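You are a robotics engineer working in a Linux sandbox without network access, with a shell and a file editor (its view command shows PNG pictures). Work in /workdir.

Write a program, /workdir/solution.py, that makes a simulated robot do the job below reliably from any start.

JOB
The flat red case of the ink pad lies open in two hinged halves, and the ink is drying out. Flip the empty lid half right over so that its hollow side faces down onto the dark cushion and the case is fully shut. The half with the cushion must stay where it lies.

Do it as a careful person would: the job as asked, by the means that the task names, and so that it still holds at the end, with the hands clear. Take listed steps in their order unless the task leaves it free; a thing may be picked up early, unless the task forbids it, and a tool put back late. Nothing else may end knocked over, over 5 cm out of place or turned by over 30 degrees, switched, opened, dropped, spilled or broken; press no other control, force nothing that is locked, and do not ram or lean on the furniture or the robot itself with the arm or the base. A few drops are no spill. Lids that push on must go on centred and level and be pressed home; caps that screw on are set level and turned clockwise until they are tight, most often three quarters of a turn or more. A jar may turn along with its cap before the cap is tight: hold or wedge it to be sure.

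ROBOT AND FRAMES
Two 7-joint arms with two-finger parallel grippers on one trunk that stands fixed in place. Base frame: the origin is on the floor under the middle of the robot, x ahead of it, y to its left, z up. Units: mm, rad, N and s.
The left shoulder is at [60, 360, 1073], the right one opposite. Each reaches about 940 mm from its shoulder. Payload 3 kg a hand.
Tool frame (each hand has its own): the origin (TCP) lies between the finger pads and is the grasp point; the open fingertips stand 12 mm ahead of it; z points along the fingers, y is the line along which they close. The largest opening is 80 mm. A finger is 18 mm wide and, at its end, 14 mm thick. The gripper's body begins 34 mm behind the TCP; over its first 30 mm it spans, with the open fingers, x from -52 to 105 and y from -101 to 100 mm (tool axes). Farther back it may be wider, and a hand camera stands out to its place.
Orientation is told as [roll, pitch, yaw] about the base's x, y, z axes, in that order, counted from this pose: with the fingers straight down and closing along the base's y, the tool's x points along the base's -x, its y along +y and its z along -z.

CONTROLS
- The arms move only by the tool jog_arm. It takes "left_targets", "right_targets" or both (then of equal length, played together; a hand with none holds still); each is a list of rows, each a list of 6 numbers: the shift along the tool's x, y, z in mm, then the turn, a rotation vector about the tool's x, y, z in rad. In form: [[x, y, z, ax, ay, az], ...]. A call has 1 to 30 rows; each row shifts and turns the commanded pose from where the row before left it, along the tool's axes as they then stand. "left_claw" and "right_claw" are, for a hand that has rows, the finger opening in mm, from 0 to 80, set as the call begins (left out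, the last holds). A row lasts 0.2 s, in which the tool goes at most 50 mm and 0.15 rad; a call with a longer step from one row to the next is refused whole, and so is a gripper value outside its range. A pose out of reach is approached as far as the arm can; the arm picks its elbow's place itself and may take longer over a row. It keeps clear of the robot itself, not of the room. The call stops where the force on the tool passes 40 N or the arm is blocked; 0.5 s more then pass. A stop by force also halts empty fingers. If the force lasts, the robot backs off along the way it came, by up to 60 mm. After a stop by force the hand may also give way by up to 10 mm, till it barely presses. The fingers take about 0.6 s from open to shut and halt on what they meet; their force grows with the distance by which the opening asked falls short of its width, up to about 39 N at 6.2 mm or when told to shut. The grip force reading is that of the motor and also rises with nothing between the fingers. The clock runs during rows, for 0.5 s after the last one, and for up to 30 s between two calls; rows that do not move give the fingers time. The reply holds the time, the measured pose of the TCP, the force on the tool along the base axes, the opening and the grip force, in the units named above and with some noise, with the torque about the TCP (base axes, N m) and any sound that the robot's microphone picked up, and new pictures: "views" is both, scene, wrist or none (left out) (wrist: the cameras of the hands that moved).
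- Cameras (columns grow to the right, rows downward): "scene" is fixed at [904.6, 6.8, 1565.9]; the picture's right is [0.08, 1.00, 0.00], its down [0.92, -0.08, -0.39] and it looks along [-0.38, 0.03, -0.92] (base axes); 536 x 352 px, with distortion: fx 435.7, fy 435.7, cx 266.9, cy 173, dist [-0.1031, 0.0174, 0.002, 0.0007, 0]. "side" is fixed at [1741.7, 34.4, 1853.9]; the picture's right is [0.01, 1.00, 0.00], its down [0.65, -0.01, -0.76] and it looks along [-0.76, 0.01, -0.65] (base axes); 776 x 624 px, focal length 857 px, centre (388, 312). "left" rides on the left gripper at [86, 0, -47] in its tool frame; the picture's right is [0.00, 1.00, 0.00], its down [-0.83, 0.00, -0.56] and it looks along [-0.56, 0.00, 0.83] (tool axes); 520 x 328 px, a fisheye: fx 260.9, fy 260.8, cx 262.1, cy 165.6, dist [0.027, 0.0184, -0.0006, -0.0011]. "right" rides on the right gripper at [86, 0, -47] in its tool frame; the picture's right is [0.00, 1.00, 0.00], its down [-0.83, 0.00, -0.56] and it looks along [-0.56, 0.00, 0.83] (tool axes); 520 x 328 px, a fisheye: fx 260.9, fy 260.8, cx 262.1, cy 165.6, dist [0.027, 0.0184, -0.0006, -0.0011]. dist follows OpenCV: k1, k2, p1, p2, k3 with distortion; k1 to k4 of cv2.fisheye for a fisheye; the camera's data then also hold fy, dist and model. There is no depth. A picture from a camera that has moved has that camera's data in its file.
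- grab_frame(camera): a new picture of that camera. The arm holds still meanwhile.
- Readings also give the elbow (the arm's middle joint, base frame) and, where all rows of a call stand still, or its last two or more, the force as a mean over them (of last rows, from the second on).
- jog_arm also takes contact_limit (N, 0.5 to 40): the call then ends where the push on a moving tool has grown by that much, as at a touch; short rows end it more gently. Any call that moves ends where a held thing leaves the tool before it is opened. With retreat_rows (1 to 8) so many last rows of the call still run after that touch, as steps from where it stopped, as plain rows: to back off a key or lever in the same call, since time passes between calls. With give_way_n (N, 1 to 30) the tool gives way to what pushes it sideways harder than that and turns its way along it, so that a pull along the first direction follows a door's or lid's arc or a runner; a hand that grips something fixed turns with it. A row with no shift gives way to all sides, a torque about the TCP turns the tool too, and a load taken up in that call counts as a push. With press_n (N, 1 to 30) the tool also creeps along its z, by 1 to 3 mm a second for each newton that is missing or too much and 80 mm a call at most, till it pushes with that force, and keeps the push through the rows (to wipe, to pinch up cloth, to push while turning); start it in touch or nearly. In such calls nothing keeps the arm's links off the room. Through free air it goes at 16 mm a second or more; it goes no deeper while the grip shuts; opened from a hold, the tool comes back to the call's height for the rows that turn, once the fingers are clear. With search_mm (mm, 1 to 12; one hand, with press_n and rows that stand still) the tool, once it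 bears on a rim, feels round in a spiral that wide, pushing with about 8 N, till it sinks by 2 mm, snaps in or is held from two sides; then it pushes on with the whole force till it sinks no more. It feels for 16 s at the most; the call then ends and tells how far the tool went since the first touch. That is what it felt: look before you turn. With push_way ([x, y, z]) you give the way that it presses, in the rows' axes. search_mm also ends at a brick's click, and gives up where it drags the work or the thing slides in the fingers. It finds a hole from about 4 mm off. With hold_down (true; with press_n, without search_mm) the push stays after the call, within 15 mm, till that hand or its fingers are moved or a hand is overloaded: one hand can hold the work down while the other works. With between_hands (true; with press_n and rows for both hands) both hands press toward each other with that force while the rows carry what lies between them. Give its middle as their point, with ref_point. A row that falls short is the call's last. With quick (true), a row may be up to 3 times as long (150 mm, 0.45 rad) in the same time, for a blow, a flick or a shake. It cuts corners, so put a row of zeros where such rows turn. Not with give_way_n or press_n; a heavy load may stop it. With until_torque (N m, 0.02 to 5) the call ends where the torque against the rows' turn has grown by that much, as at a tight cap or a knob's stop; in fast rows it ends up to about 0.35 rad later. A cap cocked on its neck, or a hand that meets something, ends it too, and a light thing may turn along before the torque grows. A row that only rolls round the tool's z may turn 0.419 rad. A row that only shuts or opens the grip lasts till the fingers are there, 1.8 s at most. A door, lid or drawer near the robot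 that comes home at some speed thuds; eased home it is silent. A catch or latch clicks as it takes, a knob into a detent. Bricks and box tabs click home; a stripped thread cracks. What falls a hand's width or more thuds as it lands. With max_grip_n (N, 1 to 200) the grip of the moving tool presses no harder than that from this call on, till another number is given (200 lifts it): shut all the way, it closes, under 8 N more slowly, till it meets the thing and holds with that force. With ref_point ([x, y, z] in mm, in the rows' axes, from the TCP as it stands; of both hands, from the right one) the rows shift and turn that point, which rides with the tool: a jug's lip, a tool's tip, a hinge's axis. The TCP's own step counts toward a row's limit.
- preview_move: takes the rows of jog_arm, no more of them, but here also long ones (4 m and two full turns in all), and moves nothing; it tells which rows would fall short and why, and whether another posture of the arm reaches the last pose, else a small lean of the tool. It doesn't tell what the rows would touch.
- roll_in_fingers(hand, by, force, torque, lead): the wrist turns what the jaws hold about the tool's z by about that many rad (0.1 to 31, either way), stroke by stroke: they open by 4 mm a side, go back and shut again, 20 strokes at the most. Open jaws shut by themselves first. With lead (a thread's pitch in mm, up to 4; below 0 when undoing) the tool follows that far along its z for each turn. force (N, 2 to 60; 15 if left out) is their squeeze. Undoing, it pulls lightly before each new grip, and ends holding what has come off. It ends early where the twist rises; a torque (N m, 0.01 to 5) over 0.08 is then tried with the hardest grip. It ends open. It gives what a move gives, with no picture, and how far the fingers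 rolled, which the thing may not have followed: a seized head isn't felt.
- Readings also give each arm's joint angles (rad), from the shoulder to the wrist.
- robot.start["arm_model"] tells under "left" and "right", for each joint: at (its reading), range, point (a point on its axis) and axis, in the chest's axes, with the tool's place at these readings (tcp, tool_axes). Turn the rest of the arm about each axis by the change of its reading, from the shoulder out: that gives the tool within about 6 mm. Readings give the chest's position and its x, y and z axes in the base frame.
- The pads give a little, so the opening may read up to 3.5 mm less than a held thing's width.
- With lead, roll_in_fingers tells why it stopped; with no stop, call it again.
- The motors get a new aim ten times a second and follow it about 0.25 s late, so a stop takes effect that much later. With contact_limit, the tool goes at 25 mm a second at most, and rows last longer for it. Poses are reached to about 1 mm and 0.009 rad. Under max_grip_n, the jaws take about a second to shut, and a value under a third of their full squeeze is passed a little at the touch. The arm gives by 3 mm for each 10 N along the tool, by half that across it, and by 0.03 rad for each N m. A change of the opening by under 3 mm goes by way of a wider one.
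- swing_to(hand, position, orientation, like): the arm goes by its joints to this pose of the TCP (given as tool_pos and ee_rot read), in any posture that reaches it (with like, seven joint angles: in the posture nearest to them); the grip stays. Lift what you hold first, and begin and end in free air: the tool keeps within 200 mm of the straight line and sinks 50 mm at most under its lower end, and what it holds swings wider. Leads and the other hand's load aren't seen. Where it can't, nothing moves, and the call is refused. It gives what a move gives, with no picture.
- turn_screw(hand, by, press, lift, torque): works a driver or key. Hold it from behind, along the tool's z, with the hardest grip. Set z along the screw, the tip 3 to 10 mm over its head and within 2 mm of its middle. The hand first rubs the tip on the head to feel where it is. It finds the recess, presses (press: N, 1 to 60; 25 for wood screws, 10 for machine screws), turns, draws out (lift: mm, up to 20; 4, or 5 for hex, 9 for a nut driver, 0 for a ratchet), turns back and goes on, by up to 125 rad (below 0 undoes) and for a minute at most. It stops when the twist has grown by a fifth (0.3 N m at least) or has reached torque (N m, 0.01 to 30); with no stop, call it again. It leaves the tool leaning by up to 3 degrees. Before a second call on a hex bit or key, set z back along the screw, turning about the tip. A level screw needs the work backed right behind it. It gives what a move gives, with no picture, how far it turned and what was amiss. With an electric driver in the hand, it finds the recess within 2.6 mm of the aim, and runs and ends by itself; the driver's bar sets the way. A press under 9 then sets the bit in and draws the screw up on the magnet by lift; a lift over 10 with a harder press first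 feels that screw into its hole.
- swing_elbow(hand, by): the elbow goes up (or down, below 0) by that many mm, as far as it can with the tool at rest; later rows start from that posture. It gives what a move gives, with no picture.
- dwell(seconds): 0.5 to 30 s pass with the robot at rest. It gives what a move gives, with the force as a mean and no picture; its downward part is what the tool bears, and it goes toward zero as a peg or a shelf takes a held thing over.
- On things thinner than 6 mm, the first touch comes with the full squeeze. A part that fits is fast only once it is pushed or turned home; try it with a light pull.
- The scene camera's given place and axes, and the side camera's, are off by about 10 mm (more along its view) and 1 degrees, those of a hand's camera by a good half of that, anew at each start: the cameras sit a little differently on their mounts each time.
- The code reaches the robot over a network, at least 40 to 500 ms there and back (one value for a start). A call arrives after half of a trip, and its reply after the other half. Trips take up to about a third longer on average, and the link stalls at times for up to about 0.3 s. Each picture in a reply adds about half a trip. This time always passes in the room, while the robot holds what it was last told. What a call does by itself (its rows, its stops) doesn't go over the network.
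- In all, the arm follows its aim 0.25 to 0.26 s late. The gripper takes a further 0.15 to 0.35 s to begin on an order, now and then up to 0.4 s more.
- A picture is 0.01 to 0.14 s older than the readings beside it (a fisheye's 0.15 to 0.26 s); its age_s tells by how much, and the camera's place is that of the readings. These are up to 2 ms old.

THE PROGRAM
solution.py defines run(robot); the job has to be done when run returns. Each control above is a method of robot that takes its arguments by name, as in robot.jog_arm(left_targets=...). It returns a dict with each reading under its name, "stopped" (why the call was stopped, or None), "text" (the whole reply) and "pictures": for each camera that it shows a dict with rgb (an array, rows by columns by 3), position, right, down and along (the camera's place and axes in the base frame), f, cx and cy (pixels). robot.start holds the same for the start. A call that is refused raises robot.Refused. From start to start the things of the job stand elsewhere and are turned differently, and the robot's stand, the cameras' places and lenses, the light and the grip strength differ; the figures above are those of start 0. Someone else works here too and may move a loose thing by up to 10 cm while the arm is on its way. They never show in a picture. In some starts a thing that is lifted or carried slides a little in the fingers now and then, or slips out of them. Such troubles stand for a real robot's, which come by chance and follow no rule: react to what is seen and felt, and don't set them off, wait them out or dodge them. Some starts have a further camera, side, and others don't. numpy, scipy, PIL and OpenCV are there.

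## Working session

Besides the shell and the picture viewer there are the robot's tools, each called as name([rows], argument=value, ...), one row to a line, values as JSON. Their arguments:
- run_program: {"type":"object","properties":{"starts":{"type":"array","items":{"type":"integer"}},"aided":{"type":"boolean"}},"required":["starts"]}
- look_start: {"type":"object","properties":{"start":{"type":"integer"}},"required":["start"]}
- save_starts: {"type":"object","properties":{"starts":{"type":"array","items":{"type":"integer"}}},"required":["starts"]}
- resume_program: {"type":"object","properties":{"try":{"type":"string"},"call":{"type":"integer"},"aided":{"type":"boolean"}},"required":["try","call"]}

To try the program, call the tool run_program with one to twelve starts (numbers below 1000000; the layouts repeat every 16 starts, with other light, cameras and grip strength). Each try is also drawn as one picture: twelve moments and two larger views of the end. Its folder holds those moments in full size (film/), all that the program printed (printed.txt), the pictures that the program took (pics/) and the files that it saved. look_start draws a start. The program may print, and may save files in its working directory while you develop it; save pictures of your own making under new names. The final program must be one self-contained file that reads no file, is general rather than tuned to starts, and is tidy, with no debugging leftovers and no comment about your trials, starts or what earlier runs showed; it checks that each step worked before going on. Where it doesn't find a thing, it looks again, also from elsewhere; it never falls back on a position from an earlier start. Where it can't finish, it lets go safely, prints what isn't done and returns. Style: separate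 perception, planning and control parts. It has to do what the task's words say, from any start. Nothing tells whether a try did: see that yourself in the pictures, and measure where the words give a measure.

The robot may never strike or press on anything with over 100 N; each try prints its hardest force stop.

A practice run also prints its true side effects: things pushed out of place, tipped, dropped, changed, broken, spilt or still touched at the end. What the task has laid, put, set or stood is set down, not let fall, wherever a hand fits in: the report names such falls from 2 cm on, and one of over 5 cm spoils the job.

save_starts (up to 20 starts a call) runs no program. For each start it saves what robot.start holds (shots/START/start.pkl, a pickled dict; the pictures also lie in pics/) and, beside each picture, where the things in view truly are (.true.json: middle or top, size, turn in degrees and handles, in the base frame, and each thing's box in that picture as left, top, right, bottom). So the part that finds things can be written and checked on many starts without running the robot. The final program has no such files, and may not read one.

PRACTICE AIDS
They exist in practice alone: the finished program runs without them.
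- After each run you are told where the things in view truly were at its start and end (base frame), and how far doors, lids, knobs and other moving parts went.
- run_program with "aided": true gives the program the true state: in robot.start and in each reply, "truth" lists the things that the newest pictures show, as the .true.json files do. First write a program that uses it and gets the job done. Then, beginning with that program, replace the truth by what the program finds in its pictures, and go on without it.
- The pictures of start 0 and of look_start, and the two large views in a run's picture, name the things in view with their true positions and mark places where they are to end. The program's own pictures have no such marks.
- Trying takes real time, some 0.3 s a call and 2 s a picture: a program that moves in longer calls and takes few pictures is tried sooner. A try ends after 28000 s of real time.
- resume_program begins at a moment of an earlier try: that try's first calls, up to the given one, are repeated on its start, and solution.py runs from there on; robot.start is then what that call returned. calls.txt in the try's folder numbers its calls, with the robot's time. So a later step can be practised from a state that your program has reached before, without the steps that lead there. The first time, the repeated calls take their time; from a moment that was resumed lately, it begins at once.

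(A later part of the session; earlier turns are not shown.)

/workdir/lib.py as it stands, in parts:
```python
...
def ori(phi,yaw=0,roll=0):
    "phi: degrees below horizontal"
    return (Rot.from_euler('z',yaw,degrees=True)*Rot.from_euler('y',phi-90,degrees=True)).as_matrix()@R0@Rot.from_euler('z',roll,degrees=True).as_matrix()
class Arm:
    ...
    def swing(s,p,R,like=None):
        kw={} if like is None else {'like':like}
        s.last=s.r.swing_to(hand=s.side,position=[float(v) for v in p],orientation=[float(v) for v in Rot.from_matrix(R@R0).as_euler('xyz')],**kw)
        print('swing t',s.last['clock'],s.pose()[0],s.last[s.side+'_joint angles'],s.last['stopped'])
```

View /workdir/m.png

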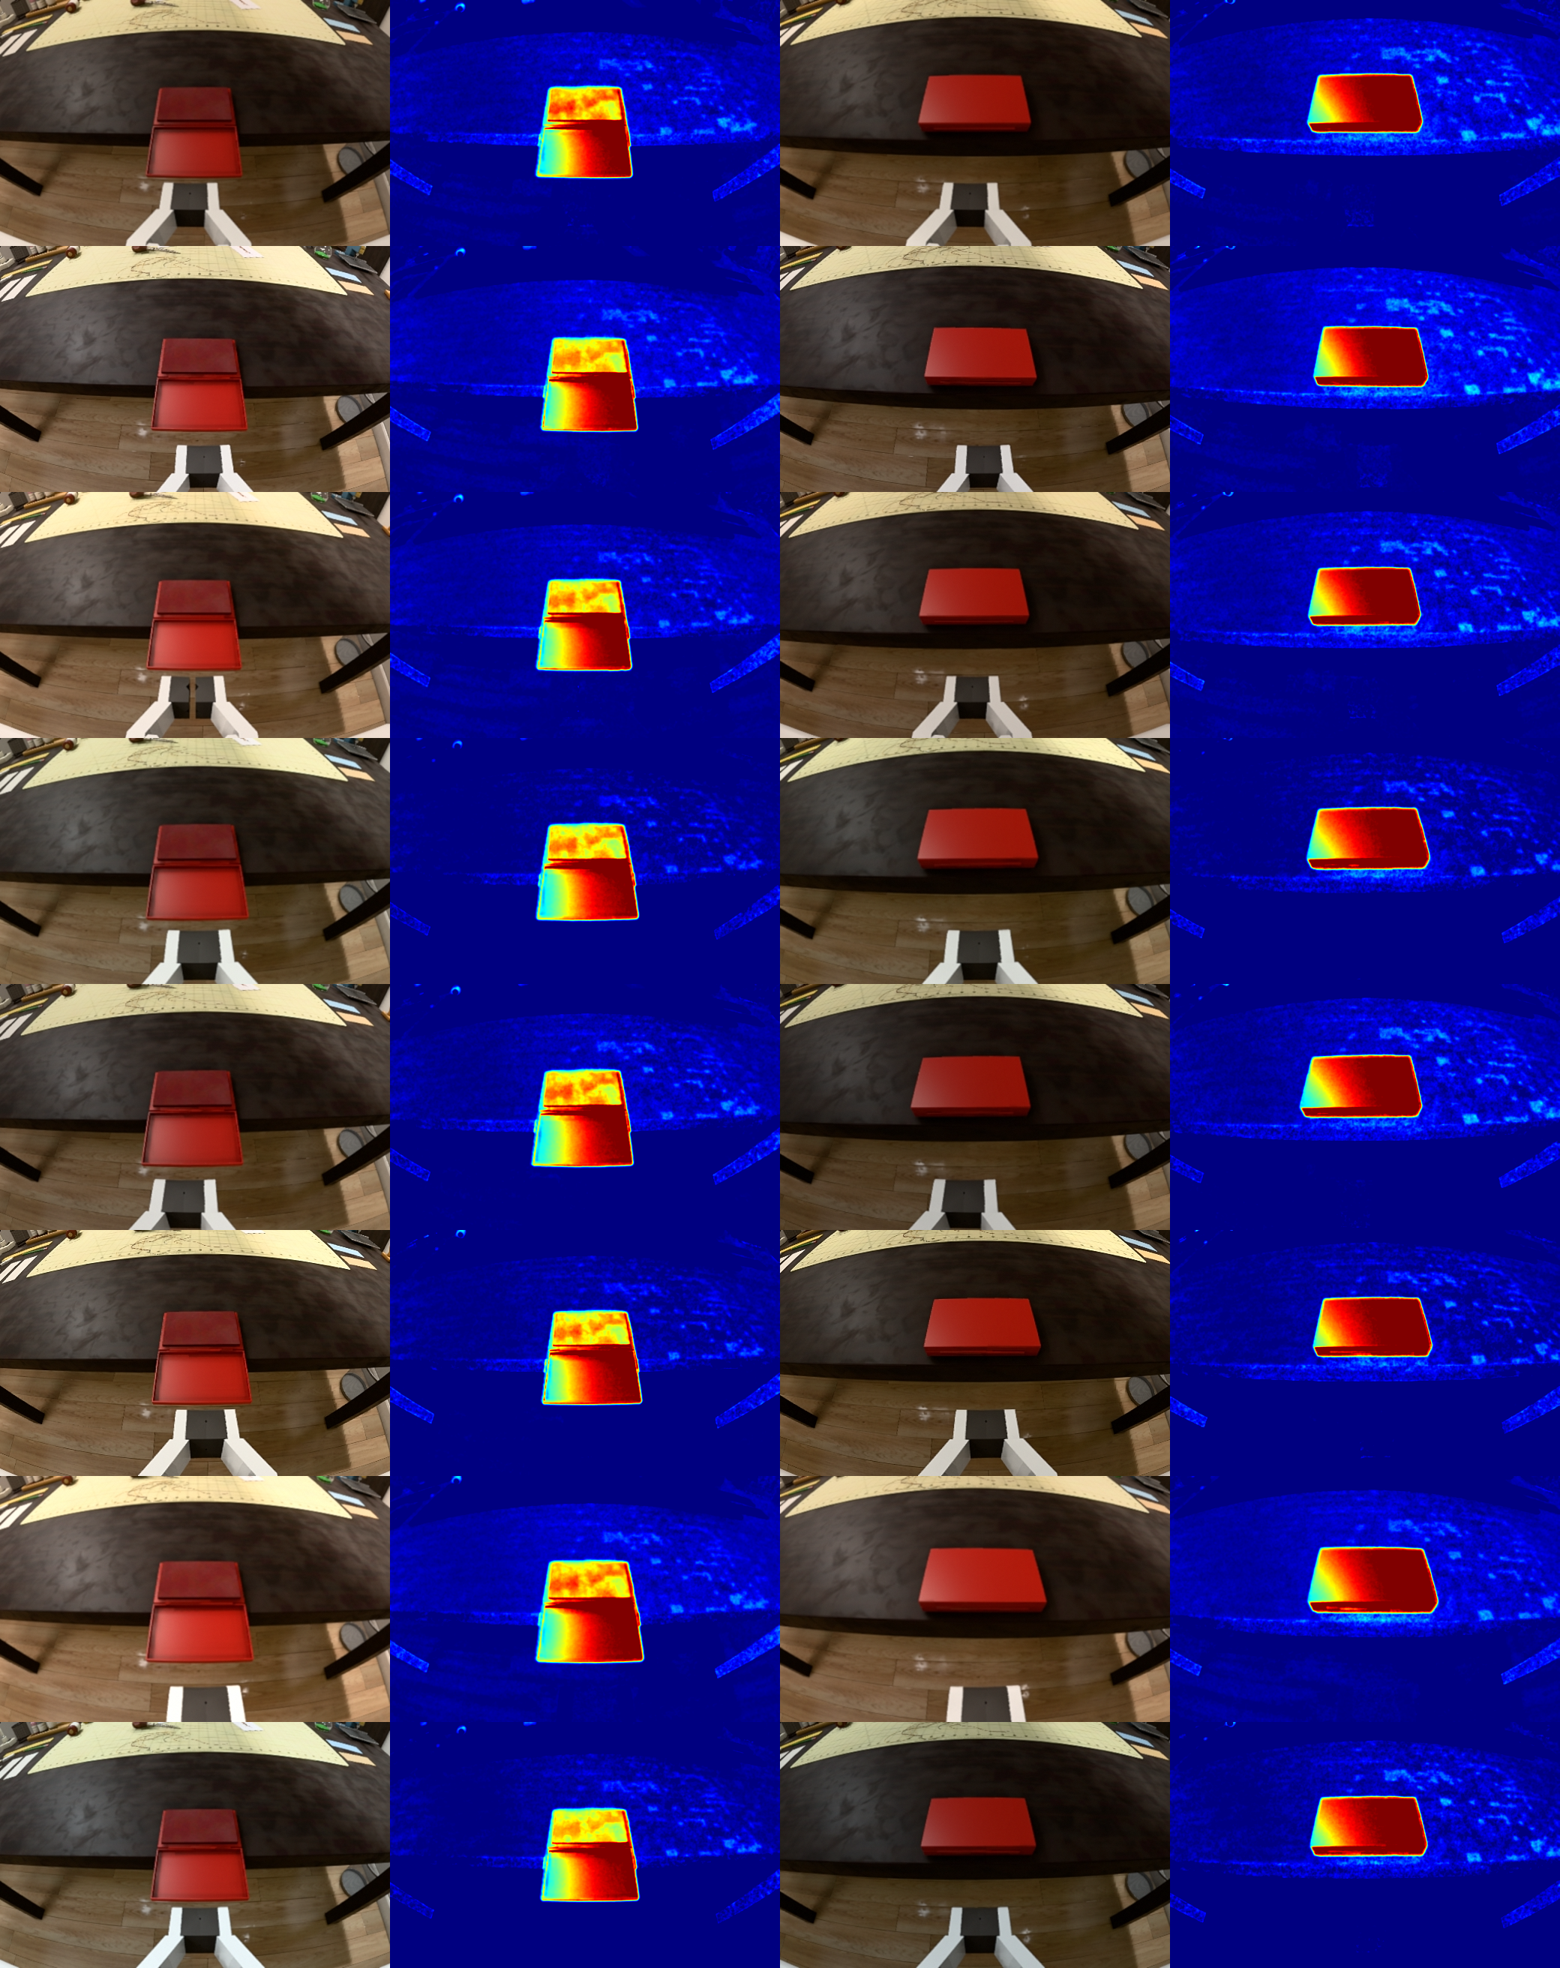

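```bash
cd /workdir; cat > perc.py <<'E'
import itertools
from dataclasses import dataclass, replace

import cv2
import numpy as np
from scipy.optimize import least_squares
from scipy.spatial.transform import Rotation

# The case: each half is WIDTH along the hinge and reaches DEPTH away from it.
WIDTH, DEPTH = 110.0, 71.0
HALF_HEIGHT = 7.5
CUSHION_RISE, CUSHION_INSET = 5.5, 5.0
FLAT_OPEN = 179.0

UP = np.array([0.0, 0.0, 1.0])


# ---------------------------------------------------------------- perception

@dataclass(frozen=True)
class Case:
    """Where the ink pad lies and how far it is open."""
    hinge: np.ndarray   # middle of the hinge line
    heading: float      # direction from the hinge across the cushion
    opening: float      # 0 is shut
    match: float = 0.0  # overlap of its outline with the picture's, 0 to 1

    def point(self, ahead, left, up):
        """Base coordinates of points that are given from the hinge."""
        c, s = np.cos(np.radians(self.heading)), np.sin(np.radians(self.heading))
        return self.hinge + np.stack([c * ahead - s * left, s * ahead + c * left, up], axis=-1)

    def halves(self):
        """Corners of the cushion half and of the lid."""
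        reach, side, level = np.array(list(itertools.product((1.0, DEPTH), (-WIDTH / 2, WIDTH / 2), (0.0, 1.0)))).T
        tray = self.point(reach, side, -HALF_HEIGHT * level)
        cushion = self.point(np.clip(reach, 1 + CUSHION_INSET, DEPTH - CUSHION_INSET),
                             side - np.sign(side) * CUSHION_INSET, CUSHION_RISE * level)
        c, s = np.cos(np.radians(self.opening)), np.sin(np.radians(self.opening))
        lid = self.point(c * reach - s * HALF_HEIGHT * level, side, s * reach + c * HALF_HEIGHT * level)
        return np.vstack([tray, cushion]), lid


def pixel_rays(picture, pixels):
    """Unit rays in the base frame through the given (column, row) pixels."""
    lens = np.array([[picture["f"], 0, picture["cx"]],
                     [0, picture.get("fy", picture["f"]), picture["cy"]], [0, 0, 1.0]])
    undistort = cv2.fisheye.undistortPoints if picture.get("model") == "fisheye" else cv2.undistortPoints
    flat = undistort(np.asarray(pixels, float).reshape(-1, 1, 2), lens,
                     np.asarray(picture.get("dist", np.zeros(4)), float)).reshape(-1, 2)
    rays = np.c_[flat, np.ones(len(flat))] @ np.array([picture["right"], picture["down"], picture["along"]])
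    return rays / np.linalg.norm(rays, axis=1, keepdims=True)


class Patch:
    """A red patch of a picture, as an ideal camera aimed at its middle would see it."""

    def __init__(self, picture, contour):
        self.eye, self.focal = np.asarray(picture["position"], float), picture["f"]
        rays = pixel_rays(picture, contour[::max(1, len(contour) // 120)])
        self.sight = rays.mean(axis=0) / np.linalg.norm(rays.mean(axis=0))
        across = np.cross(picture["down"], self.sight)
        across /= np.linalg.norm(across)
        self.axes = np.array([across, np.cross(self.sight, across), self.sight])
        self.outline = self.project(self.eye + rays)
        filled = cv2.drawContours(np.zeros(picture["rgb"].shape[:2], np.uint8), [contour], 0, 1, cv2.FILLED)
        rows, columns = (index[::7] for index in np.nonzero(filled))
        self.inside = self.project(self.eye + pixel_rays(picture, np.c_[columns, rows]))
        self.brightness = picture["rgb"][rows, columns, 0].astype(float)

    def project(self, points):
        local = (points - self.eye) @ self.axes.T
        return self.focal * local[:, :2] / np.maximum(local[:, 2:], 1e-3)

    def shapes(self, case):
        """The outlines that the two halves of this case would have."""
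        corners = [self.project(half) for half in case.halves()]
        return [c[cv2.convexHull(c.astype(np.float32), returnPoints=False).ravel()] for c in corners]

    def misfit(self, case):
        """Signed distance in pixels from each point of the patch's outline to the case's."""
        return np.minimum(*(outside_by(self.outline, shape) for shape in self.shapes(case)))

    def overlap(self, case):
        size, scale = 200, 70 / np.abs(self.outline).max()
        seen, expected = np.zeros((2, size, size), np.uint8)
        for canvas, shapes in ((seen, [self.outline]), (expected, self.shapes(case))):
            for shape in shapes:
                cv2.fillPoly(canvas, [np.clip(shape * scale + size / 2, -1e4, 1e4).round().astype(np.int32)], 1)
        return (seen & expected).sum() / (seen | expected).sum()

    def lid_is_brighter(self, case):
        cushion, lid = (self.brightness[outside_by(self.inside, shape) < 0] for shape in self.shapes(case))
        return len(cushion) > 0 and len(lid) > 0 and np.median(lid) > np.median(cushion)


def outside_by(points, polygon):
    """How far points lie outside a convex, anticlockwise polygon; below 0 inside."""
    edges = np.roll(polygon, -1, axis=0) - polygon
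    normals = np.c_[edges[:, 1], -edges[:, 0]] / (np.linalg.norm(edges, axis=1, keepdims=True) + 1e-9)
    return (points @ normals.T - (polygon * normals).sum(axis=1)).max(axis=1)


def red_patches(picture):
    """The largest red patches of a picture; wood and other orange tones do not count."""
    red, green, blue = cv2.GaussianBlur(picture["rgb"].astype(np.float32), (0, 0), 0.7).transpose(2, 0, 1)
    redness = red - green - np.abs(green - blue)
    level = 0.33 * np.sort(redness, axis=None)[-300] if TH is None else TH
    mask = cv2.morphologyEx((redness > level).astype(np.uint8), cv2.MORPH_CLOSE, np.ones((5, 5), np.uint8))
    mask = cv2.morphologyEx(mask, cv2.MORPH_OPEN, np.ones((3, 3), np.uint8))
    contours = sorted(cv2.findContours(mask, cv2.RETR_EXTERNAL, cv2.CHAIN_APPROX_NONE)[0], key=cv2.contourArea)
    return [Patch(picture, contour) for contour in contours[:-4:-1] if cv2.contourArea(contour) > 250]
TH=30

def fit_case(patch, guess, free_lid):
    """Shift and turn a guessed case, and its lid if that is free, till its outline is the patch's."""
    def case_of(values):
        return Case(values[:3], values[3], values[4] if free_lid else guess.opening)

    start = [*guess.hinge, guess.heading] + [guess.opening] * free_lid
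    found = case_of(least_squares(lambda values: patch.misfit(case_of(values)), start,
                                  loss="soft_l1", max_nfev=40, xtol=1e-5).x)
    return replace(found, heading=(found.heading + 180) % 360 - 180, match=patch.overlap(found))


def fit_open_case(patch):
    """The flat open case that explains a patch, with no earlier idea of where it lies."""
    solid_angle = cv2.contourArea(patch.outline.astype(np.float32)) / patch.focal ** 2
    middle = patch.eye + patch.sight * np.sqrt(2 * WIDTH * DEPTH * max(-patch.sight[2], 0.1) / solid_angle)
    best = max((fit_case(patch, Case(middle, heading, FLAT_OPEN), False) for heading in (0, 45, 90, 135)),
               key=lambda case: case.match)
    if not patch.lid_is_brighter(best):
        best = replace(best, heading=best.heading + 180)
    return fit_case(patch, best, False)
E
cat > t1.py <<'E'
import perc,pickle,glob,json,numpy as np,time,sys
from perc import *
np.set_printoptions(precision=1,suppress=True,linewidth=170)
res={}
t0=time.time()
for d in sorted(glob.glob('shots/*'),key=lambda s:int(s[6:])):
    s=pickle.load(open(d+'/start.pkl','rb'))
    H=np.array([x for x in json.load(open(d+'/pics/000_scene.true.json'))['things'] if 'lid' in x['name']][0]['pivot'])
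    for cam,p in s['pictures'].items():
        cs=[fit_open_case(q) for q in red_patches(p)]
        for k,c in enumerate(cs):
            e=np.r_[c.hinge-H,c.heading,c.match*100]
            res.setdefault((cam,k),[]).append((d,e))
print(time.time()-t0)
for k,v in res.items():
    E=np.array([e for d,e in v]); g=E[:,4]>90
    print(k,len(v),g.sum())
    if g.any(): print('  mean',E[g].mean(0),'sd',E[g].std(0),'max',np.abs(E[g]).max(0),'minmatch',E[g,4].min())
    if k[0] in('scene','side') or k[1]>0:
        for (d,e),gg in list(zip(v,g))[:76]:
            if not gg or k[1]>0: print('    ',d,e)
E
python3 t1.py | head -120
```

```text
81.54895853996277
('scene', 0) 76 76
  mean [ 1.9 -1.2 13.1  0.3 97.9] sd [ 9.8 11.3 11.9  0.6  0.4] max [31.8 28.4 44.4  1.6 98.6] minmatch 96.79860302677533
('right', 0) 76 46
  mean [ 2.2  1.2 -2.6  0.6 96.6] sd [6.4 4.6 7.5 0.5 1.8] max [14.6 11.4 17.8  2.  98.3] minmatch 90.4987486592778
('left', 0) 76 44
  mean [-1.7  0.9  1.4  0.2 96.3] sd [7.  4.4 8.5 0.5 1.8] max [27.6 10.4 20.7  1.3 98.2] minmatch 90.33054303498605
('side', 0) 76 76
  mean [ 1.6  2.1  4.5  0.  98. ] sd [8.6 7.2 8.7 0.4 1. ] max [21.8 21.1 26.9  1.1 99. ] minmatch 94.20652287173074
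('side', 1) 1 0
     shots/138 [-1190.4  2118.1    12.3   -84.4    52.8]
```

```bash
cd /workdir; cat > t2.py <<'E'
import perc,pickle,glob,json,numpy as np,time,sys
from perc import *
from PIL import Image
np.set_printoptions(precision=1,suppress=True,linewidth=200)
def load(f):
    p=json.load(open(f[:-4]+'.json')); p={k:(np.array(v) if isinstance(v,list) else v) for k,v in p.items()}; p['rgb']=np.array(Image.open(f).convert('RGB')); return p
if __name__=='__main__':
  for th in (22,30,40):
    perc.TH=th; A=[]
    for i in (1,2,3,4,5,6,7,8,9,10,12,14):
        H=np.array([x for x in json.load(open(f'shots/{i}/pics/000_scene.true.json'))['things'] if 'lid' in x['name']][0]['pivot'])
        fs=[f for f in sorted(glob.glob(f'runs/005_start{i}/pics/*.png')) if '000' not in f.split('/')[-1]]
        row=[]
        for k,f in enumerate(fs):
            q=red_patches(load(f))[0]
            if k<3: c=fit_case(q,fit_open_case(q),True)
            else: c=max((fit_case(q,Case(H,0,o),True) for o in (0,40,90,135)),key=lambda c:c.match)
            row.append(np.r_[c.hinge-H,c.heading,c.opening,c.match*100])
        A.append(row)
        if th==30: print(i,*[row[k] for k in (0,1,2,3,5,6)])
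    A=np.array(A); print('TH',th); print(A.mean(0)); print(A.std(0)); print('rel',(A-A[:,1:2]).std(0))
E
python3 t2.py
```

```text
TH 22
[[ -0.9  -0.3   3.5   0.2 179.1  98.7]
 [ -1.1  -0.2   1.8   0.2 178.8  98.6]
 [  1.4  -1.2 -11.1  68.1 180.8  86.2]
 [ -0.2  -0.4   1.6   0.1 120.3  97. ]
 [  5.3  -0.7  -1.3   0.1   2.   73.3]
 [ -1.4  -0.6   3.5   0.1   0.5  98.7]
 [ -0.8  -0.3   1.4   0.2   0.8  98. ]]
[[ 5.4  3.4  8.1  0.2  1.   0.2]
 [ 6.   3.2  7.5  0.2  0.8  0.2]
 [ 8.3  4.   8.5 54.   0.7  3.9]
 [ 6.4  3.5  7.3  0.3  5.5  0.6]
 [ 5.9  3.3 15.5  0.7 16.7  6. ]
 [ 5.6  3.3  8.1  0.3  0.4  0.3]
 [ 6.9  3.4  7.   0.6  0.4  0.5]]
rel [[ 1.5  0.5  1.1  0.1  0.4  0.2]
 [ 0.   0.   0.   0.   0.   0. ]
 [ 2.6  1.2  3.9 53.9  0.8  4. ]
 [ 0.9  0.6  0.8  0.2  5.5  0.6]
 [ 4.9  1.  12.5  0.8 16.2  6.1]
 [ 1.3  0.3  1.1  0.2  0.5  0.4]
 [ 1.2  0.4  0.9  0.5  0.5  0.5]]
1 [  6.3   2.1  -1.6   0.  178.   98.7] [  6.1   2.7  -0.9   0.1 178.1  98.7] [ 11.2   3.2 -14.4  90.7 180.4  84.8] [   8.8    2.9   -0.4    0.1 -245.9   94.3] [ 5.7  2.2  1.   0.2 -0.7 97.9] [ 7.2  2.7  0.1  0.3 -0.1 97.4]
2 [ -1.9  -2.4  -4.4  -0.1 177.8  99.1] [ -0.7  -3.2  -6.2  -0.  178.2  98.7] [  2.3  -5.9 -20.5  90.6 182.4  85. ] [  0.1  -3.5  -5.   -0.4 128.7  98. ] [-1.5 -3.4 -4.5 -0.4 -0.4 98.5] [ 0.9 -3.6 -5.5 -0.9  0.3 98.4]
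3 [  2.    1.5   6.5  -0.  180.1  99. ] [  0.3   1.6   6.   -0.  179.9  99.1] [  1.6   0.5  -7.5  90.  180.9  85.7] [  1.    1.9   4.6  -0.6 114.1  97.1] [-0.1  0.9  6.6 -0.6  0.9 98.4] [-0.3  2.   5.8 -0.8  1.3 98.3]
4 [  0.3   1.4  -6.2  -0.  178.8  98.5] [  0.6   1.5  -5.8   0.  179.6  98.6] [  4.1   1.8 -22.3  90.4 180.6  83.5] [  0.5   2.   -6.1  -0.2 115.9  97.3] [-0.3  1.6 -5.  -0.1  0.5 98.5] [ 1.9  1.9 -5.7  0.1  0.4 98. ]
5 [  3.    4.3  -3.2   0.4 178.4  98.6] [  4.6   4.1  -4.    0.5 178.3  98.9] [ 10.3   3.7 -18.3  90.8 180.8  84.4] [-12.3   3.1   2.2   0.4 117.5  83.6] [ 4.4  3.3 -3.3  0.4  0.  98.8] [ 6.8  3.8 -3.5  0.1  0.3 98.9]
6 [ -3.6   0.6   9.5   0.5 178.2  98.7] [ -4.9   0.6   8.3   0.6 177.7  98.5] [ -3.7  -1.5  -3.   91.8 181.2  86.8] [ -5.5   0.7   9.4   0.6 118.6  97.3] [-4.6  0.2 11.2  0.7 -0.1 98.6] [-5.7  0.6  8.7  1.1 -0.2 97.5]
7 [ -3.3   4.5   8.6   0.5 178.4  98.7] [ -4.4   4.2   7.4   0.5 178.9  99.1] [ -3.3   4.8  -6.6  90.9 180.4  85.4] [ -4.3   4.6   7.2   0.4 121.2  98.8] [-3.9  4.1  9.9  0.6  0.1 98.5] [-5.1  4.5  7.2  0.5  0.4 97.8]
8 [  4.7  -7.3   9.8   0.3 179.5  99. ] [  2.1  -6.3   9.4   0.3 179.5  98.6] [  3.3  -9.1  -2.6  91.9 181.7  85.5] [  2.2  -7.4   8.5   0.4 128.5  98. ] [ 4.8 -7.3 10.4  0.6 -0.  98.2] [ 2.5 -6.9  9.7  1.8  0.6 97.2]
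9 [-15.4  -2.4  17.7   0.3 178.5  98.9] [-17.2  -1.9  14.1   0.4 178.3  98.9] [-19.4  -5.1   1.6  91.  180.9  88.6] [-17.4  -2.1  13.5   0.  118.8  97.7] [-15.7  -2.8  18.3   0.1   0.1  98.8] [-18.3  -2.9  12.5   0.6   0.2  98.6]
10 [  0.5   0.8  -4.4  -0.  179.5  99. ] [  0.8   0.6  -5.3  -0.1 179.3  98.8] [  4.6   1.  -21.5  90.2 180.7  84.8] [  1.5   0.8  -5.5   0.  120.8  98.6] [-1.1  0.5 -4.2 -0.   0.8 98.6] [ 1.3  0.6 -5.2 -0.   0.5 98.8]
12 [  1.4  -4.4   1.8   0.  177.5  98.9] [  0.8  -3.7   0.6   0.2 177.   98.3] [  5.5  -4.9 -10.2  90.9 180.6  86.3] [  0.1  -4.2   2.1  -0.1 119.   97.5] [ 1.3 -3.9  3.7  0.1 -1.  98.6] [ 1.6 -3.3  2.8  0.6 -0.3 97.4]
14 [  3.7  -2.3 -12.    0.1 177.2  98.6] [  6.1  -2.7 -11.6   0.1 177.2  98.3] [ 13.   -4.6 -25.9  90.4 181.6  85. ] [  10.1   -3.5  -11.4    0.1 -244.    92.1] [  4.2  -2.8 -10.4  -0.3   0.1  98.2] [  9.4  -3.3 -10.   -0.1  -0.3  98.4]
TH 30
[[ -0.2  -0.3   1.8   0.2 178.5  98.8]
 [ -0.5  -0.2   1.    0.2 178.5  98.7]
 [  2.5  -1.3 -12.6  90.8 181.   85.5]
 [ -1.3  -0.4   1.6   0.1  59.4  95.9]
 [  5.4  -0.5  -2.1  -0.    1.8  72.9]
 [ -0.6  -0.6   2.8   0.1   0.   98.5]
 [  0.2  -0.3   1.4   0.3   0.2  98.1]]
[[  5.4   3.4   8.2   0.2   0.8   0.2]
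 [  6.1   3.2   7.6   0.2   0.9   0.2]
 [  8.2   4.3   8.7   0.5   0.6   1.3]
 [  7.5   3.5   7.2   0.3 136.2   4.1]
 [  6.    3.3  15.1   0.8  16.8   6.1]
 [  5.6   3.3   8.2   0.4   0.5   0.2]
 [  7.    3.4   7.1   0.7   0.4   0.6]]
rel [[  1.5   0.5   1.1   0.1   0.4   0.3]
 [  0.    0.    0.    0.    0.    0. ]
 [  2.4   1.3   1.7   0.4   1.1   1.2]
 [  5.    0.5   1.9   0.2 135.8   4.1]
 [  4.7   1.2  12.4   0.9  16.3   6.1]
 [  1.3   0.4   1.1   0.3   0.6   0.3]
 [  1.3   0.5   0.9   0.6   0.5   0.5]]
TH 40
[[  0.8  -0.4  -0.    0.2 178.2  98.7]
 [  0.3  -0.2  -0.    0.3 178.1  98.6]
 [  5.   -0.7 -13.1  52.6 180.   88.3]
 [  1.1  -0.5   0.7   0.1 120.8  95.4]
 [  5.2  -0.5  -2.7   0.1   2.1  72.5]
 [  0.5  -0.6   2.3   0.1  -0.6  98.5]
 [  1.6  -0.3   1.6   0.2  -0.5  97.6]]
[[ 5.5  3.4  8.4  0.2  1.   0.2]
 [ 6.1  3.2  7.6  0.2  1.   0.4]
 [ 7.9  3.5  8.  68.1  2.   4.1]
 [ 8.1  3.4  7.3  0.3  4.3  3.9]
 [ 6.1  3.2 14.9  0.8 16.7  6.3]
 [ 5.6  3.3  8.2  0.4  0.5  0.3]
 [ 7.2  3.5  7.1  0.7  0.6  0.9]]
rel [[ 1.4  0.5  1.3  0.1  0.4  0.4]
 [ 0.   0.   0.   0.   0.   0. ]
 [ 2.4  0.7  5.8 68.1  2.1  4.1]
 [ 2.9  0.6  1.2  0.2  4.5  3.8]
 [ 4.9  1.2 12.2  0.9 16.2  6.3]
 [ 1.3  0.3  1.1  0.2  0.7  0.6]
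 [ 1.5  0.6  1.   0.6  0.9  1.1]]
```

```bash
cd /workdir; cat > solution.py <<'E'
"""Shut an ink pad whose open lid hangs over the table's edge.

The shut fingers of one hand go under the lid and carry it round its hinge until it
falls onto the cushion. The case is found by fitting its outline to the red patch in a
picture. Lengths are in mm and angles in degrees, except in the robot's own calls.
"""
import itertools
from dataclasses import dataclass, replace

import cv2
import numpy as np
from scipy.optimize import least_squares
from scipy.spatial.transform import Rotation

# The case: each half is WIDTH along the hinge and reaches DEPTH away from it.
WIDTH, DEPTH, HALF_HEIGHT = 110.0, 71.0, 7.5
CUSHION_RISE, CUSHION_INSET = 5.5, 5.0
FLAT_OPEN = 179.0
SHUT_WITHIN = 2.5

# The robot. Points on the hand are in the tool frame.
SIDES = {"left": 1, "right": -1}
SHOULDER_X, SHOULDER_Y = 60.0, 360.0
FINGERS_DOWN = np.diag([-1.0, 1.0, -1.0])
CAMERA_PLACE, CAMERA_SIGHT = np.array([86.0, 0.0, -47.0]), np.array([-0.56, 0.0, 0.83])
UPPER_TIP, LOWER_TIP = np.array([9.0, 0.0, 12.0]), np.array([-9.0, 0.0, 12.0])
LEVEL_HAND_JOINTS = [0.8, 0.7, -0.25, 1.8, -2.25, 0.7, -0.3]


class Setback(Exception):
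    """A step did not end as it should."""


# ---------------------------------------------------------------- perception

SURE_MATCH, LEAST_MATCH = 0.96, 0.92


@dataclass(frozen=True)
class Case:
    """Where the ink pad lies and how far it is open."""
    hinge: np.ndarray   # middle of the hinge line
    heading: float      # direction from the hinge across the cushion
    opening: float      # 0 is shut
    match: float = 0.0  # overlap of its outline with the one seen, 0 to 1

    def point(self, ahead, left, up):
        """Base coordinates of points that are given from the hinge."""
        c, s = cos_sin(self.heading)
        return self.hinge + np.stack([c * ahead - s * left, s * ahead + c * left, up], axis=-1)

    def halves(self):
        """Corners of the cushion half and of the lid."""
        reach, side, level = np.array(list(itertools.product((1.0, DEPTH), (-WIDTH / 2, WIDTH / 2), (0, 1)))).T
        depth = HALF_HEIGHT * level
        tray = self.point(reach, side, -depth)
        cushion = self.point(np.clip(reach, 1 + CUSHION_INSET, DEPTH - CUSHION_INSET),
                             side - np.sign(side) * CUSHION_INSET, CUSHION_RISE * level)
        c, s = cos_sin(self.opening)
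        return np.vstack([tray, cushion]), self.point(c * reach - s * depth, side, s * reach + c * depth)

    def shifted(self, by):
        return replace(self, hinge=self.hinge + by)

    def distance_to(self, other):
        """How far apart the cushion halves lie, at the worst corner."""
        return np.linalg.norm(self.halves()[0] - other.halves()[0], axis=1).max()


def cos_sin(angle):
    return np.cos(np.radians(angle)), np.sin(np.radians(angle))


def camera_axes(picture):
    return np.array([picture["right"], picture["down"], picture["along"]], float).T


def pixel_rays(picture, pixels):
    """Unit rays in the base frame through the given (column, row) pixels."""
    lens = np.array([[picture["f"], 0, picture["cx"]],
                     [0, picture.get("fy", picture["f"]), picture["cy"]], [0, 0, 1]], float)
    undistort = cv2.fisheye.undistortPoints if picture.get("model") == "fisheye" else cv2.undistortPoints
    flat = undistort(np.asarray(pixels, float).reshape(-1, 1, 2), lens,
                     np.asarray(picture.get("dist", np.zeros(4)), float)).reshape(-1, 2)
    rays = np.c_[flat, np.ones(len(flat))] @ camera_axes(picture).T
    return rays / np.linalg.norm(rays, axis=1, keepdims=True)


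def outside_by(points, polygon):
    """How far points lie outside a convex, anticlockwise polygon; below 0 inside."""
    edges = np.roll(polygon, -1, axis=0) - polygon
    normals = np.c_[edges[:, 1], -edges[:, 0]] / (np.linalg.norm(edges, axis=1, keepdims=True) + 1e-9)
    return (points @ normals.T - (polygon * normals).sum(axis=1)).max(axis=1)


class Patch:
    """A red patch of a picture, as an ideal camera aimed at its middle would see it."""

    def __init__(self, picture, contour):
        self.eye, self.focal = np.asarray(picture["position"], float), picture["f"]
        rays = pixel_rays(picture, contour[::max(1, len(contour) // 120)])
        self.sight = rays.mean(axis=0) / np.linalg.norm(rays.mean(axis=0))
        across = np.cross(picture["down"], self.sight)
        across /= np.linalg.norm(across)
        self.axes = np.array([across, np.cross(self.sight, across), self.sight])
        self.outline = self.project(self.eye + rays)
        filled = cv2.drawContours(np.zeros(picture["rgb"].shape[:2], np.uint8), [contour], 0, 1, cv2.FILLED)
        rows, columns = (index[::7] for index in np.nonzero(filled))
        self.inside = self.project(self.eye + pixel_rays(picture, np.c_[columns, rows]))
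        self.brightness = picture["rgb"][rows, columns, 0]

    def project(self, points):
        local = (points - self.eye) @ self.axes.T
        return self.focal * local[:, :2] / np.maximum(local[:, 2:], 1.0e-3)

    def shapes(self, case):
        """The outlines that the two halves of this case would have."""
        corners = [self.project(half) for half in case.halves()]
        return [c[cv2.convexHull(c.astype(np.float32), returnPoints=False).ravel()] for c in corners]

    def misfit(self, case):
        """Signed distance in pixels from each point of the patch's outline to the case's."""
        return np.minimum(*(outside_by(self.outline, shape) for shape in self.shapes(case)))

    def overlap(self, case):
        """Area that the patch and the case have in common, as a share of what they cover."""
        size, scale = 300, 100 / np.abs(self.outline).max()
        seen, expected = np.zeros((2, size, size), np.uint8)
        for canvas, shapes in ((seen, [self.outline]), (expected, self.shapes(case))):
            for shape in shapes:
                cv2.fillPoly(canvas, [np.clip(shape * scale + size / 2, -1e4, 1e4).round().astype(np.int32)], 1)
        return (seen & expected).sum() / (seen | expected).sum()

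    def lid_is_brighter(self, case):
        cushion, lid = (self.brightness[outside_by(self.inside, shape) < 0] for shape in self.shapes(case))
        return len(cushion) > 0 and len(lid) > 0 and np.median(lid) > np.median(cushion)


def red_patches(picture):
    """The largest red patches of a picture, cut out at several levels. Wood tones do not count."""
    red, green, blue = cv2.GaussianBlur(picture["rgb"].astype(np.float32), (0, 0), 0.7).transpose(2, 0, 1)
    redness = red - green - np.abs(green - blue)
    peak = max(np.percentile(redness, 99.9), 60.0)
    for share in (0.21, 0.14, 0.3):
        mask = (redness > share * peak).astype(np.uint8)
        mask = cv2.morphologyEx(mask, cv2.MORPH_CLOSE, np.ones((5, 5), np.uint8))
        mask = cv2.morphologyEx(mask, cv2.MORPH_OPEN, np.ones((3, 3), np.uint8))
        contours = cv2.findContours(mask, cv2.RETR_EXTERNAL, cv2.CHAIN_APPROX_NONE)[0]
        for contour in sorted(contours, key=cv2.contourArea, reverse=True)[:2]:
            if cv2.contourArea(contour) > 250:
                yield Patch(picture, contour)


def fit_case(patch, guess):
    """Move a guessed case until its outline is the patch's. A lid that lies flat open stays so."""
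    lid_is_free = guess.opening != FLAT_OPEN

    def case_of(values):
        return Case(values[:3], values[3], values[4] if lid_is_free else FLAT_OPEN)

    first = np.array([*guess.hinge, guess.heading] + [guess.opening] * lid_is_free)
    fit = least_squares(lambda change: patch.misfit(case_of(first + 10 * change)), np.zeros(len(first)),
                        loss="soft_l1", max_nfev=60, ftol=1e-5)
    case = case_of(first + 10 * fit.x)
    return replace(case, heading=(case.heading + 180) % 360 - 180, match=patch.overlap(case))


def fit_open_case(patch):
    """The flat open case that explains a patch, with no idea beforehand of where it lies."""
    solid_angle = cv2.contourArea(patch.outline.astype(np.float32)) / patch.focal ** 2
    middle = patch.eye + patch.sight * np.sqrt(2 * WIDTH * DEPTH * max(-patch.sight[2], 0.1) / solid_angle)
    best = max((fit_case(patch, Case(middle, heading, FLAT_OPEN)) for heading in (0, 45, 90, 135)),
               key=lambda case: case.match)
    if not patch.lid_is_brighter(best):
        best = replace(best, heading=best.heading + 180)
    return fit_case(patch, best)


def explanations(patch, expected):
    """Cases that may have made this patch, the likeliest first."""
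    if expected is not None:
        yield fit_case(patch, expected)
    yield fit_open_case(patch)
    if expected is not None:
        for opening in (0, 45, 90, 135):
            yield fit_case(patch, replace(expected, opening=opening))


def is_plausible(case):
    x, y, z = case.hinge
    return case.match >= LEAST_MATCH and -10 < case.opening < 185 and x > 0 and np.hypot(x, y) < 1200 and 400 < z < 1100


def find_case(pictures, expected=None):
    """The case as the pictures show it, or None."""
    found = []
    for picture in pictures:
        for patch in red_patches(picture):
            for case in filter(is_plausible, explanations(patch, expected)):
                if case.match >= SURE_MATCH:
                    return case
                found.append(case)
    return max(found, key=lambda case: case.match, default=None)


def mount_error(sightings):
    """By how much a hand's camera sits elsewhere than given, in its own axes.

    Each sighting is (case, camera axes). The error turns with the camera while the case
    lies still, so views at different tilts tell the two apart.
    """
    terms = [np.c_[np.eye(3), -axes] for _, axes in sightings] + [np.c_[np.zeros((3, 3)), 0.1 * np.eye(3)]]
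    seen = [case.hinge for case, _ in sightings] + [np.zeros(3)]
    return np.linalg.lstsq(np.vstack(terms), np.concatenate(seen), rcond=None)[0][3:]


# ------------------------------------------------------------------ planning
# A pose is (TCP position, tool axes as columns).

FAR_VIEW, STEEP_VIEW, LOW_VIEW = (20, 310), (40, 230), (-5, 230)  # pitch of the fingers, distance
SWEEP_RADIUS = 54.0
UNDER_LID, HALF_WAY, PAST_BALANCE = 208, 120, 45  # openings at which the fingertip's arc starts, halts and ends


def nearer_side(case):
    return "left" if case.hinge[1] > 0 else "right"


def aside_pose(side):
    """Where a hand is out of the other's way and out of the fixed cameras' view of the middle."""
    return np.array([SHOULDER_X + 420, SIDES[side] * (SHOULDER_Y + 90), 1030.0]), FINGERS_DOWN


def lookout_poses(side):
    """Places from which a hand's camera surveys what lies ahead of the robot."""
    return [(np.array([x, SIDES[side] * y, 1060.0]), FINGERS_DOWN) for x, y in ((620, 400), (660, 120))]


class Planner:
    """Poses for one hand at the case, with the fingers toward it and the camera on top."""

    def __init__(self, side, case):
        self.case = case
        # The wrist can hold the hand level only while it points outward of the arm's own line.
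        sign = SIDES[side]
        bearing = np.degrees(np.arctan2(case.hinge[1] - sign * SHOULDER_Y, case.hinge[0] - SHOULDER_X))
        self.yaw = sign * np.clip(sign * case.heading, sign * bearing + 20, sign * bearing + 45)

    def pose(self, place, pitch, tool_point):
        """The pose that has a point of the hand at a place, the fingers dipping by pitch."""
        axes = Rotation.from_euler("zyz", [180, 90 + pitch, self.yaw], degrees=True).as_matrix()
        return place - axes @ tool_point, axes

    def view(self, pitch, distance):
        return self.pose(self.case.hinge, pitch, CAMERA_PLACE + distance * CAMERA_SIGHT)

    def on_arc(self, opening, back=0.0):
        """The fingertip on its circle round the hinge. The hand dips as it comes over the table."""
        c, s = cos_sin(opening)
        place = self.case.point(SWEEP_RADIUS * c - back, 0.0, SWEEP_RADIUS * s)
        return self.pose(place, np.interp(opening, [PAST_BALANCE, 150], [25, 5]), UPPER_TIP)

    def before_lid(self):
        return self.on_arc(UNDER_LID, back=50.0)

    def arc(self, first, last):
        return [self.on_arc(opening) for opening in np.linspace(first, last, int(abs(first - last) / 4.5) + 2)]

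    def over_lid(self, height):
        """The fingertip over the shut lid's outer face."""
        return self.pose(self.case.point(0.35 * DEPTH, 0.0, HALF_HEIGHT + height), 35, LOWER_TIP)

    def clear_above(self):
        return self.pose(self.case.point(-40.0, 0.0, DEPTH + 30), 25, UPPER_TIP)


def rows_through(start, poses, longest=35.0, widest=np.radians(7)):
    """The rows of jog_arm that lead from a pose through the given ones."""
    position, axes = start
    rows = []
    for goal, goal_axes in poses:
        turn = Rotation.from_matrix(axes.T @ goal_axes).as_rotvec()
        count = int(max(np.linalg.norm(goal - position) / longest, np.linalg.norm(turn) / widest)) + 1
        for _ in range(count):
            rows.append(np.r_[axes.T @ (goal - position) / count, turn / count].tolist())
            axes = axes @ Rotation.from_rotvec(turn / count).as_matrix()
        position = goal
    return rows


# ------------------------------------------------------------------- control

TOUCH_N = 6.0
ATTEMPTS = 5


class Hand:
    """One arm with its gripper and camera."""

    def __init__(self, robot, side):
        self.robot, self.side, self.reading = robot, side, robot.start
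        self.mount_error = np.zeros(3)

    @property
    def pose(self):
        turn = Rotation.from_euler("xyz", self.reading[f"{self.side}_ee_rot"])
        return np.array(self.reading[f"{self.side}_tool_pos"], float), turn.as_matrix() @ FINGERS_DOWN

    def jog(self, poses, **options):
        """Go through the poses; returns why the move was stopped, or None."""
        rows = rows_through(self.pose, poses)
        for first in range(0, len(rows), 30):
            self.reading = self.robot.jog_arm(**{f"{self.side}_targets": rows[first:first + 30]}, **options)
            if self.reading["stopped"]:
                return self.reading["stopped"]
        return None

    def move(self, poses, **options):
        """Go through the poses and make sure of having arrived."""
        stopped = self.jog(poses, **options)
        if stopped:
            raise Setback(f"the {self.side} hand was stopped: {stopped}")
        if np.linalg.norm(self.pose[0] - poses[-1][0]) > 12:
            raise Setback(f"the {self.side} hand did not reach its place")

    def swing(self, pose):
        """Go to a pose with the wrist turned over, as level fingers need it, and shut the fingers."""
        position, axes = pose
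        orientation = Rotation.from_matrix(axes @ FINGERS_DOWN).as_euler("xyz")
        self.reading = self.robot.swing_to(hand=self.side, position=position.tolist(),
                                           orientation=orientation.tolist(), like=LEVEL_HAND_JOINTS)
        if self.reading["stopped"]:
            raise Setback(f"the {self.side} arm was stopped: {self.reading['stopped']}")
        self.move([pose] * 3, **{f"{self.side}_claw": 0})

    def sight(self, expected):
        """The case as this hand's camera shows it, uncorrected, with the camera's axes."""
        for _ in range(2):
            picture = take_picture(self.robot, self.side)
            axes = camera_axes(picture)
            case = find_case([picture], expected.shifted(-axes @ self.mount_error))
            print("DBG", self.reading["clock"], case, self.reading[f"{self.side}_joint angles"])
            if case is not None:
                return case, axes
        raise Setback(f"the {self.side} camera does not show the case")

    def look(self, expected):
        case, axes = self.sight(expected)
        return case.shifted(axes @ self.mount_error)


def take_picture(robot, camera):
    return robot.grab_frame(camera=camera)["pictures"][camera]


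class Job:
    """The steps of shutting the ink pad, each checked before the next."""

    def __init__(self, robot):
        self.robot = robot
        self.hands = {side: Hand(robot, side) for side in SIDES}
        self.fixed_cameras = [name for name in robot.start["pictures"] if name not in SIDES]
        self.hand = None  # the hand that is at the case
        self.case = None  # the case as last seen

    @property
    def plan(self):
        return Planner(self.hand.side, self.case)

    def look_with(self, cameras):
        return find_case((take_picture(self.robot, camera) for camera in cameras), self.case)

    def search(self):
        """Find the case roughly: as the cameras stand, then with the hands aside, then from other places."""
        if self.hand is None:
            case = find_case(self.robot.start["pictures"].values())
        else:
            case = self.look_with([self.hand.side] + self.fixed_cameras)
        if case is None:
            self.leave()
            for side, hand in self.hands.items():
                hand.jog([aside_pose(side)])
            case = self.look_with(self.fixed_cameras + list(SIDES))
        for side, hand in self.hands.items():
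            for pose in lookout_poses(side):
                if case is None:
                    hand.jog([pose])
                    case = self.look_with([side])
                    hand.jog([aside_pose(side)])
        if case is None:
            raise Setback("the case is not to be seen")
        self.case = case

    def leave(self):
        """Send the working hand aside, fingers down."""
        if self.hand is not None:
            hand, self.hand = self.hand, None
            hand.reading = self.robot.swing_to(hand=hand.side, position=aside_pose(hand.side)[0].tolist(),
                                               orientation=[0.0, 0.0, 0.0],
                                               like=self.robot.start[f"{hand.side}_joint angles"])

    def approach(self):
        """Bring the nearer hand before the case, the other one out of its way."""
        side = nearer_side(self.case)
        if self.hand is not None and self.hand.side != side and abs(self.case.hinge[1]) > 25:
            self.leave()
        if self.hand is None:
            other = next(name for name in SIDES if name != side)
            self.hands[other].move([aside_pose(other)])
            self.hand = self.hands[side]
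        self.hand.swing(self.plan.view(*FAR_VIEW))

    def measure(self):
        """See the case from three tilts, which also shows how the hand's camera is mounted."""
        self.hand.mount_error = np.zeros(3)
        sightings = [self.hand.sight(self.case)]
        for view in (STEEP_VIEW, LOW_VIEW):
            self.case = sightings[-1][0]
            self.hand.move([self.plan.view(*view)])
            sightings.append(self.hand.sight(self.case))
        error = mount_error(sightings[1:])
        cases = [case.shifted(axes @ error) for case, axes in sightings]
        print("DBG mount", error.round(1), [(c.hinge.round(1), round(c.heading, 1)) for c in cases])
        if np.linalg.norm(error) > 35 or cases[0].distance_to(cases[-1]) > 8:
            raise Setback("the case has moved between the views")
        self.hand.mount_error, self.case = error, cases[-1]

    def check(self, opening):
        """Look again; the cushion half must lie where it did."""
        seen = self.hand.look(replace(self.case, opening=opening))
        print("DBG check", seen, seen.distance_to(self.case))
        if seen.distance_to(self.case) > 12:
            self.case = seen
            raise Setback("the case has moved")
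        self.case = replace(self.case, opening=seen.opening)

    def lift_lid(self):
        """Slide the fingers under the lid and raise it half way."""
        self.hand.move([self.plan.before_lid()], contact_limit=TOUCH_N)
        self.check(self.case.opening)
        self.hand.move([self.plan.on_arc(UNDER_LID)], contact_limit=TOUCH_N)
        self.hand.move(self.plan.arc(UNDER_LID, HALF_WAY), contact_limit=TOUCH_N)
        self.check(min(self.case.opening, HALF_WAY))
        if self.case.opening > HALF_WAY + 20:
            raise Setback("the lid did not rise with the fingers")

    def tip_lid_over(self):
        """Push the lid past its balance, so that it falls shut."""
        stopped = self.hand.jog(self.plan.arc(HALF_WAY, PAST_BALANCE), contact_limit=TOUCH_N)
        if stopped:
            raise Setback(f"the lid does not go over: {stopped}")
        self.inspect()

    def press_lid(self):
        """Press a lid home that has stayed ajar."""
        self.hand.move([self.plan.clear_above(), self.plan.over_lid(45)])
        self.hand.jog([self.plan.over_lid(-6)], contact_limit=TOUCH_N / 2)
        self.hand.jog([self.plan.over_lid(45)])
        self.inspect()

    def inspect(self):
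        """Draw back to where a gap under the lid would show, and look."""
        self.hand.move([self.plan.clear_above(), self.plan.view(*LOW_VIEW)])
        self.check(0.0)

    def back_away(self):
        """Draw the fingers out level, then up."""
        if self.hand is not None:
            position, axes = self.hand.pose
            c, s = cos_sin(self.plan.yaw)
            gap = (self.case.hinge - position) @ [c, s, 0]
            behind = position - np.array([c, s, 0]) * max(0.0, DEPTH + 70 - gap)
            self.hand.jog([(behind, axes), self.plan.view(*FAR_VIEW)])

    def attempt(self):
        self.search()
        self.approach()
        self.measure()
        if self.case.opening > PAST_BALANCE:
            self.lift_lid()
            self.tip_lid_over()
        if SHUT_WITHIN < self.case.opening <= PAST_BALANCE:
            self.press_lid()
        if self.case.opening > SHUT_WITHIN:
            raise Setback(f"the lid stands open by {self.case.opening:.0f} degrees")


def run(robot):
    job = Job(robot)
    for _ in range(ATTEMPTS):
        try:
            job.attempt()
        except (Setback, robot.Refused) as reason:
            print(f"Setback: {reason}")
        else:
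            print("The ink pad is shut.")
            return
        finally:
            job.back_away()
    print("Not done: the ink pad has not been seen shut.")
E
python3 - <<'E'
import sys; sys.path.insert(0,'/workdir')
from solution import *
from lib import ori
p=Planner('right',Case(np.array([800.,0,768]),0,179))
print(p.yaw, np.abs(p.view(20,310)[1]-ori(20,0,180)).max())
for v in (FAR_VIEW,STEEP_VIEW,LOW_VIEW): print(p.view(*v)[0]-p.case.hinge)
for q in (p.before_lid(),p.on_arc(208),p.on_arc(120),p.on_arc(45),p.clear_above(),p.over_lid(0)): print(q[0]-p.case.hinge)
E
```

```text
-0.0 2.220446049250313e-16
[-1.67656394e+02  1.07279060e-14  1.54243910e+02]
[-8.27224857e+01  5.24148830e-15  1.25283839e+02]
[-1.47082683e+02  5.24148830e-15  3.00954217e+01]
[-1.10417908e+02 -1.10218212e-15 -3.32713478e+01]
[-6.04179081e+01 -1.10218212e-15 -3.32713478e+01]
[-4.04640021e+01 -1.10218212e-15  4.01532128e+01]
[ 2.35045084e+01 -1.10218212e-15  3.50984152e+01]
[-5.46792578e+01 -1.10218212e-15  9.79146491e+01]
[2.01823634e+01 1.10218212e-15 2.17552856e+01]
```

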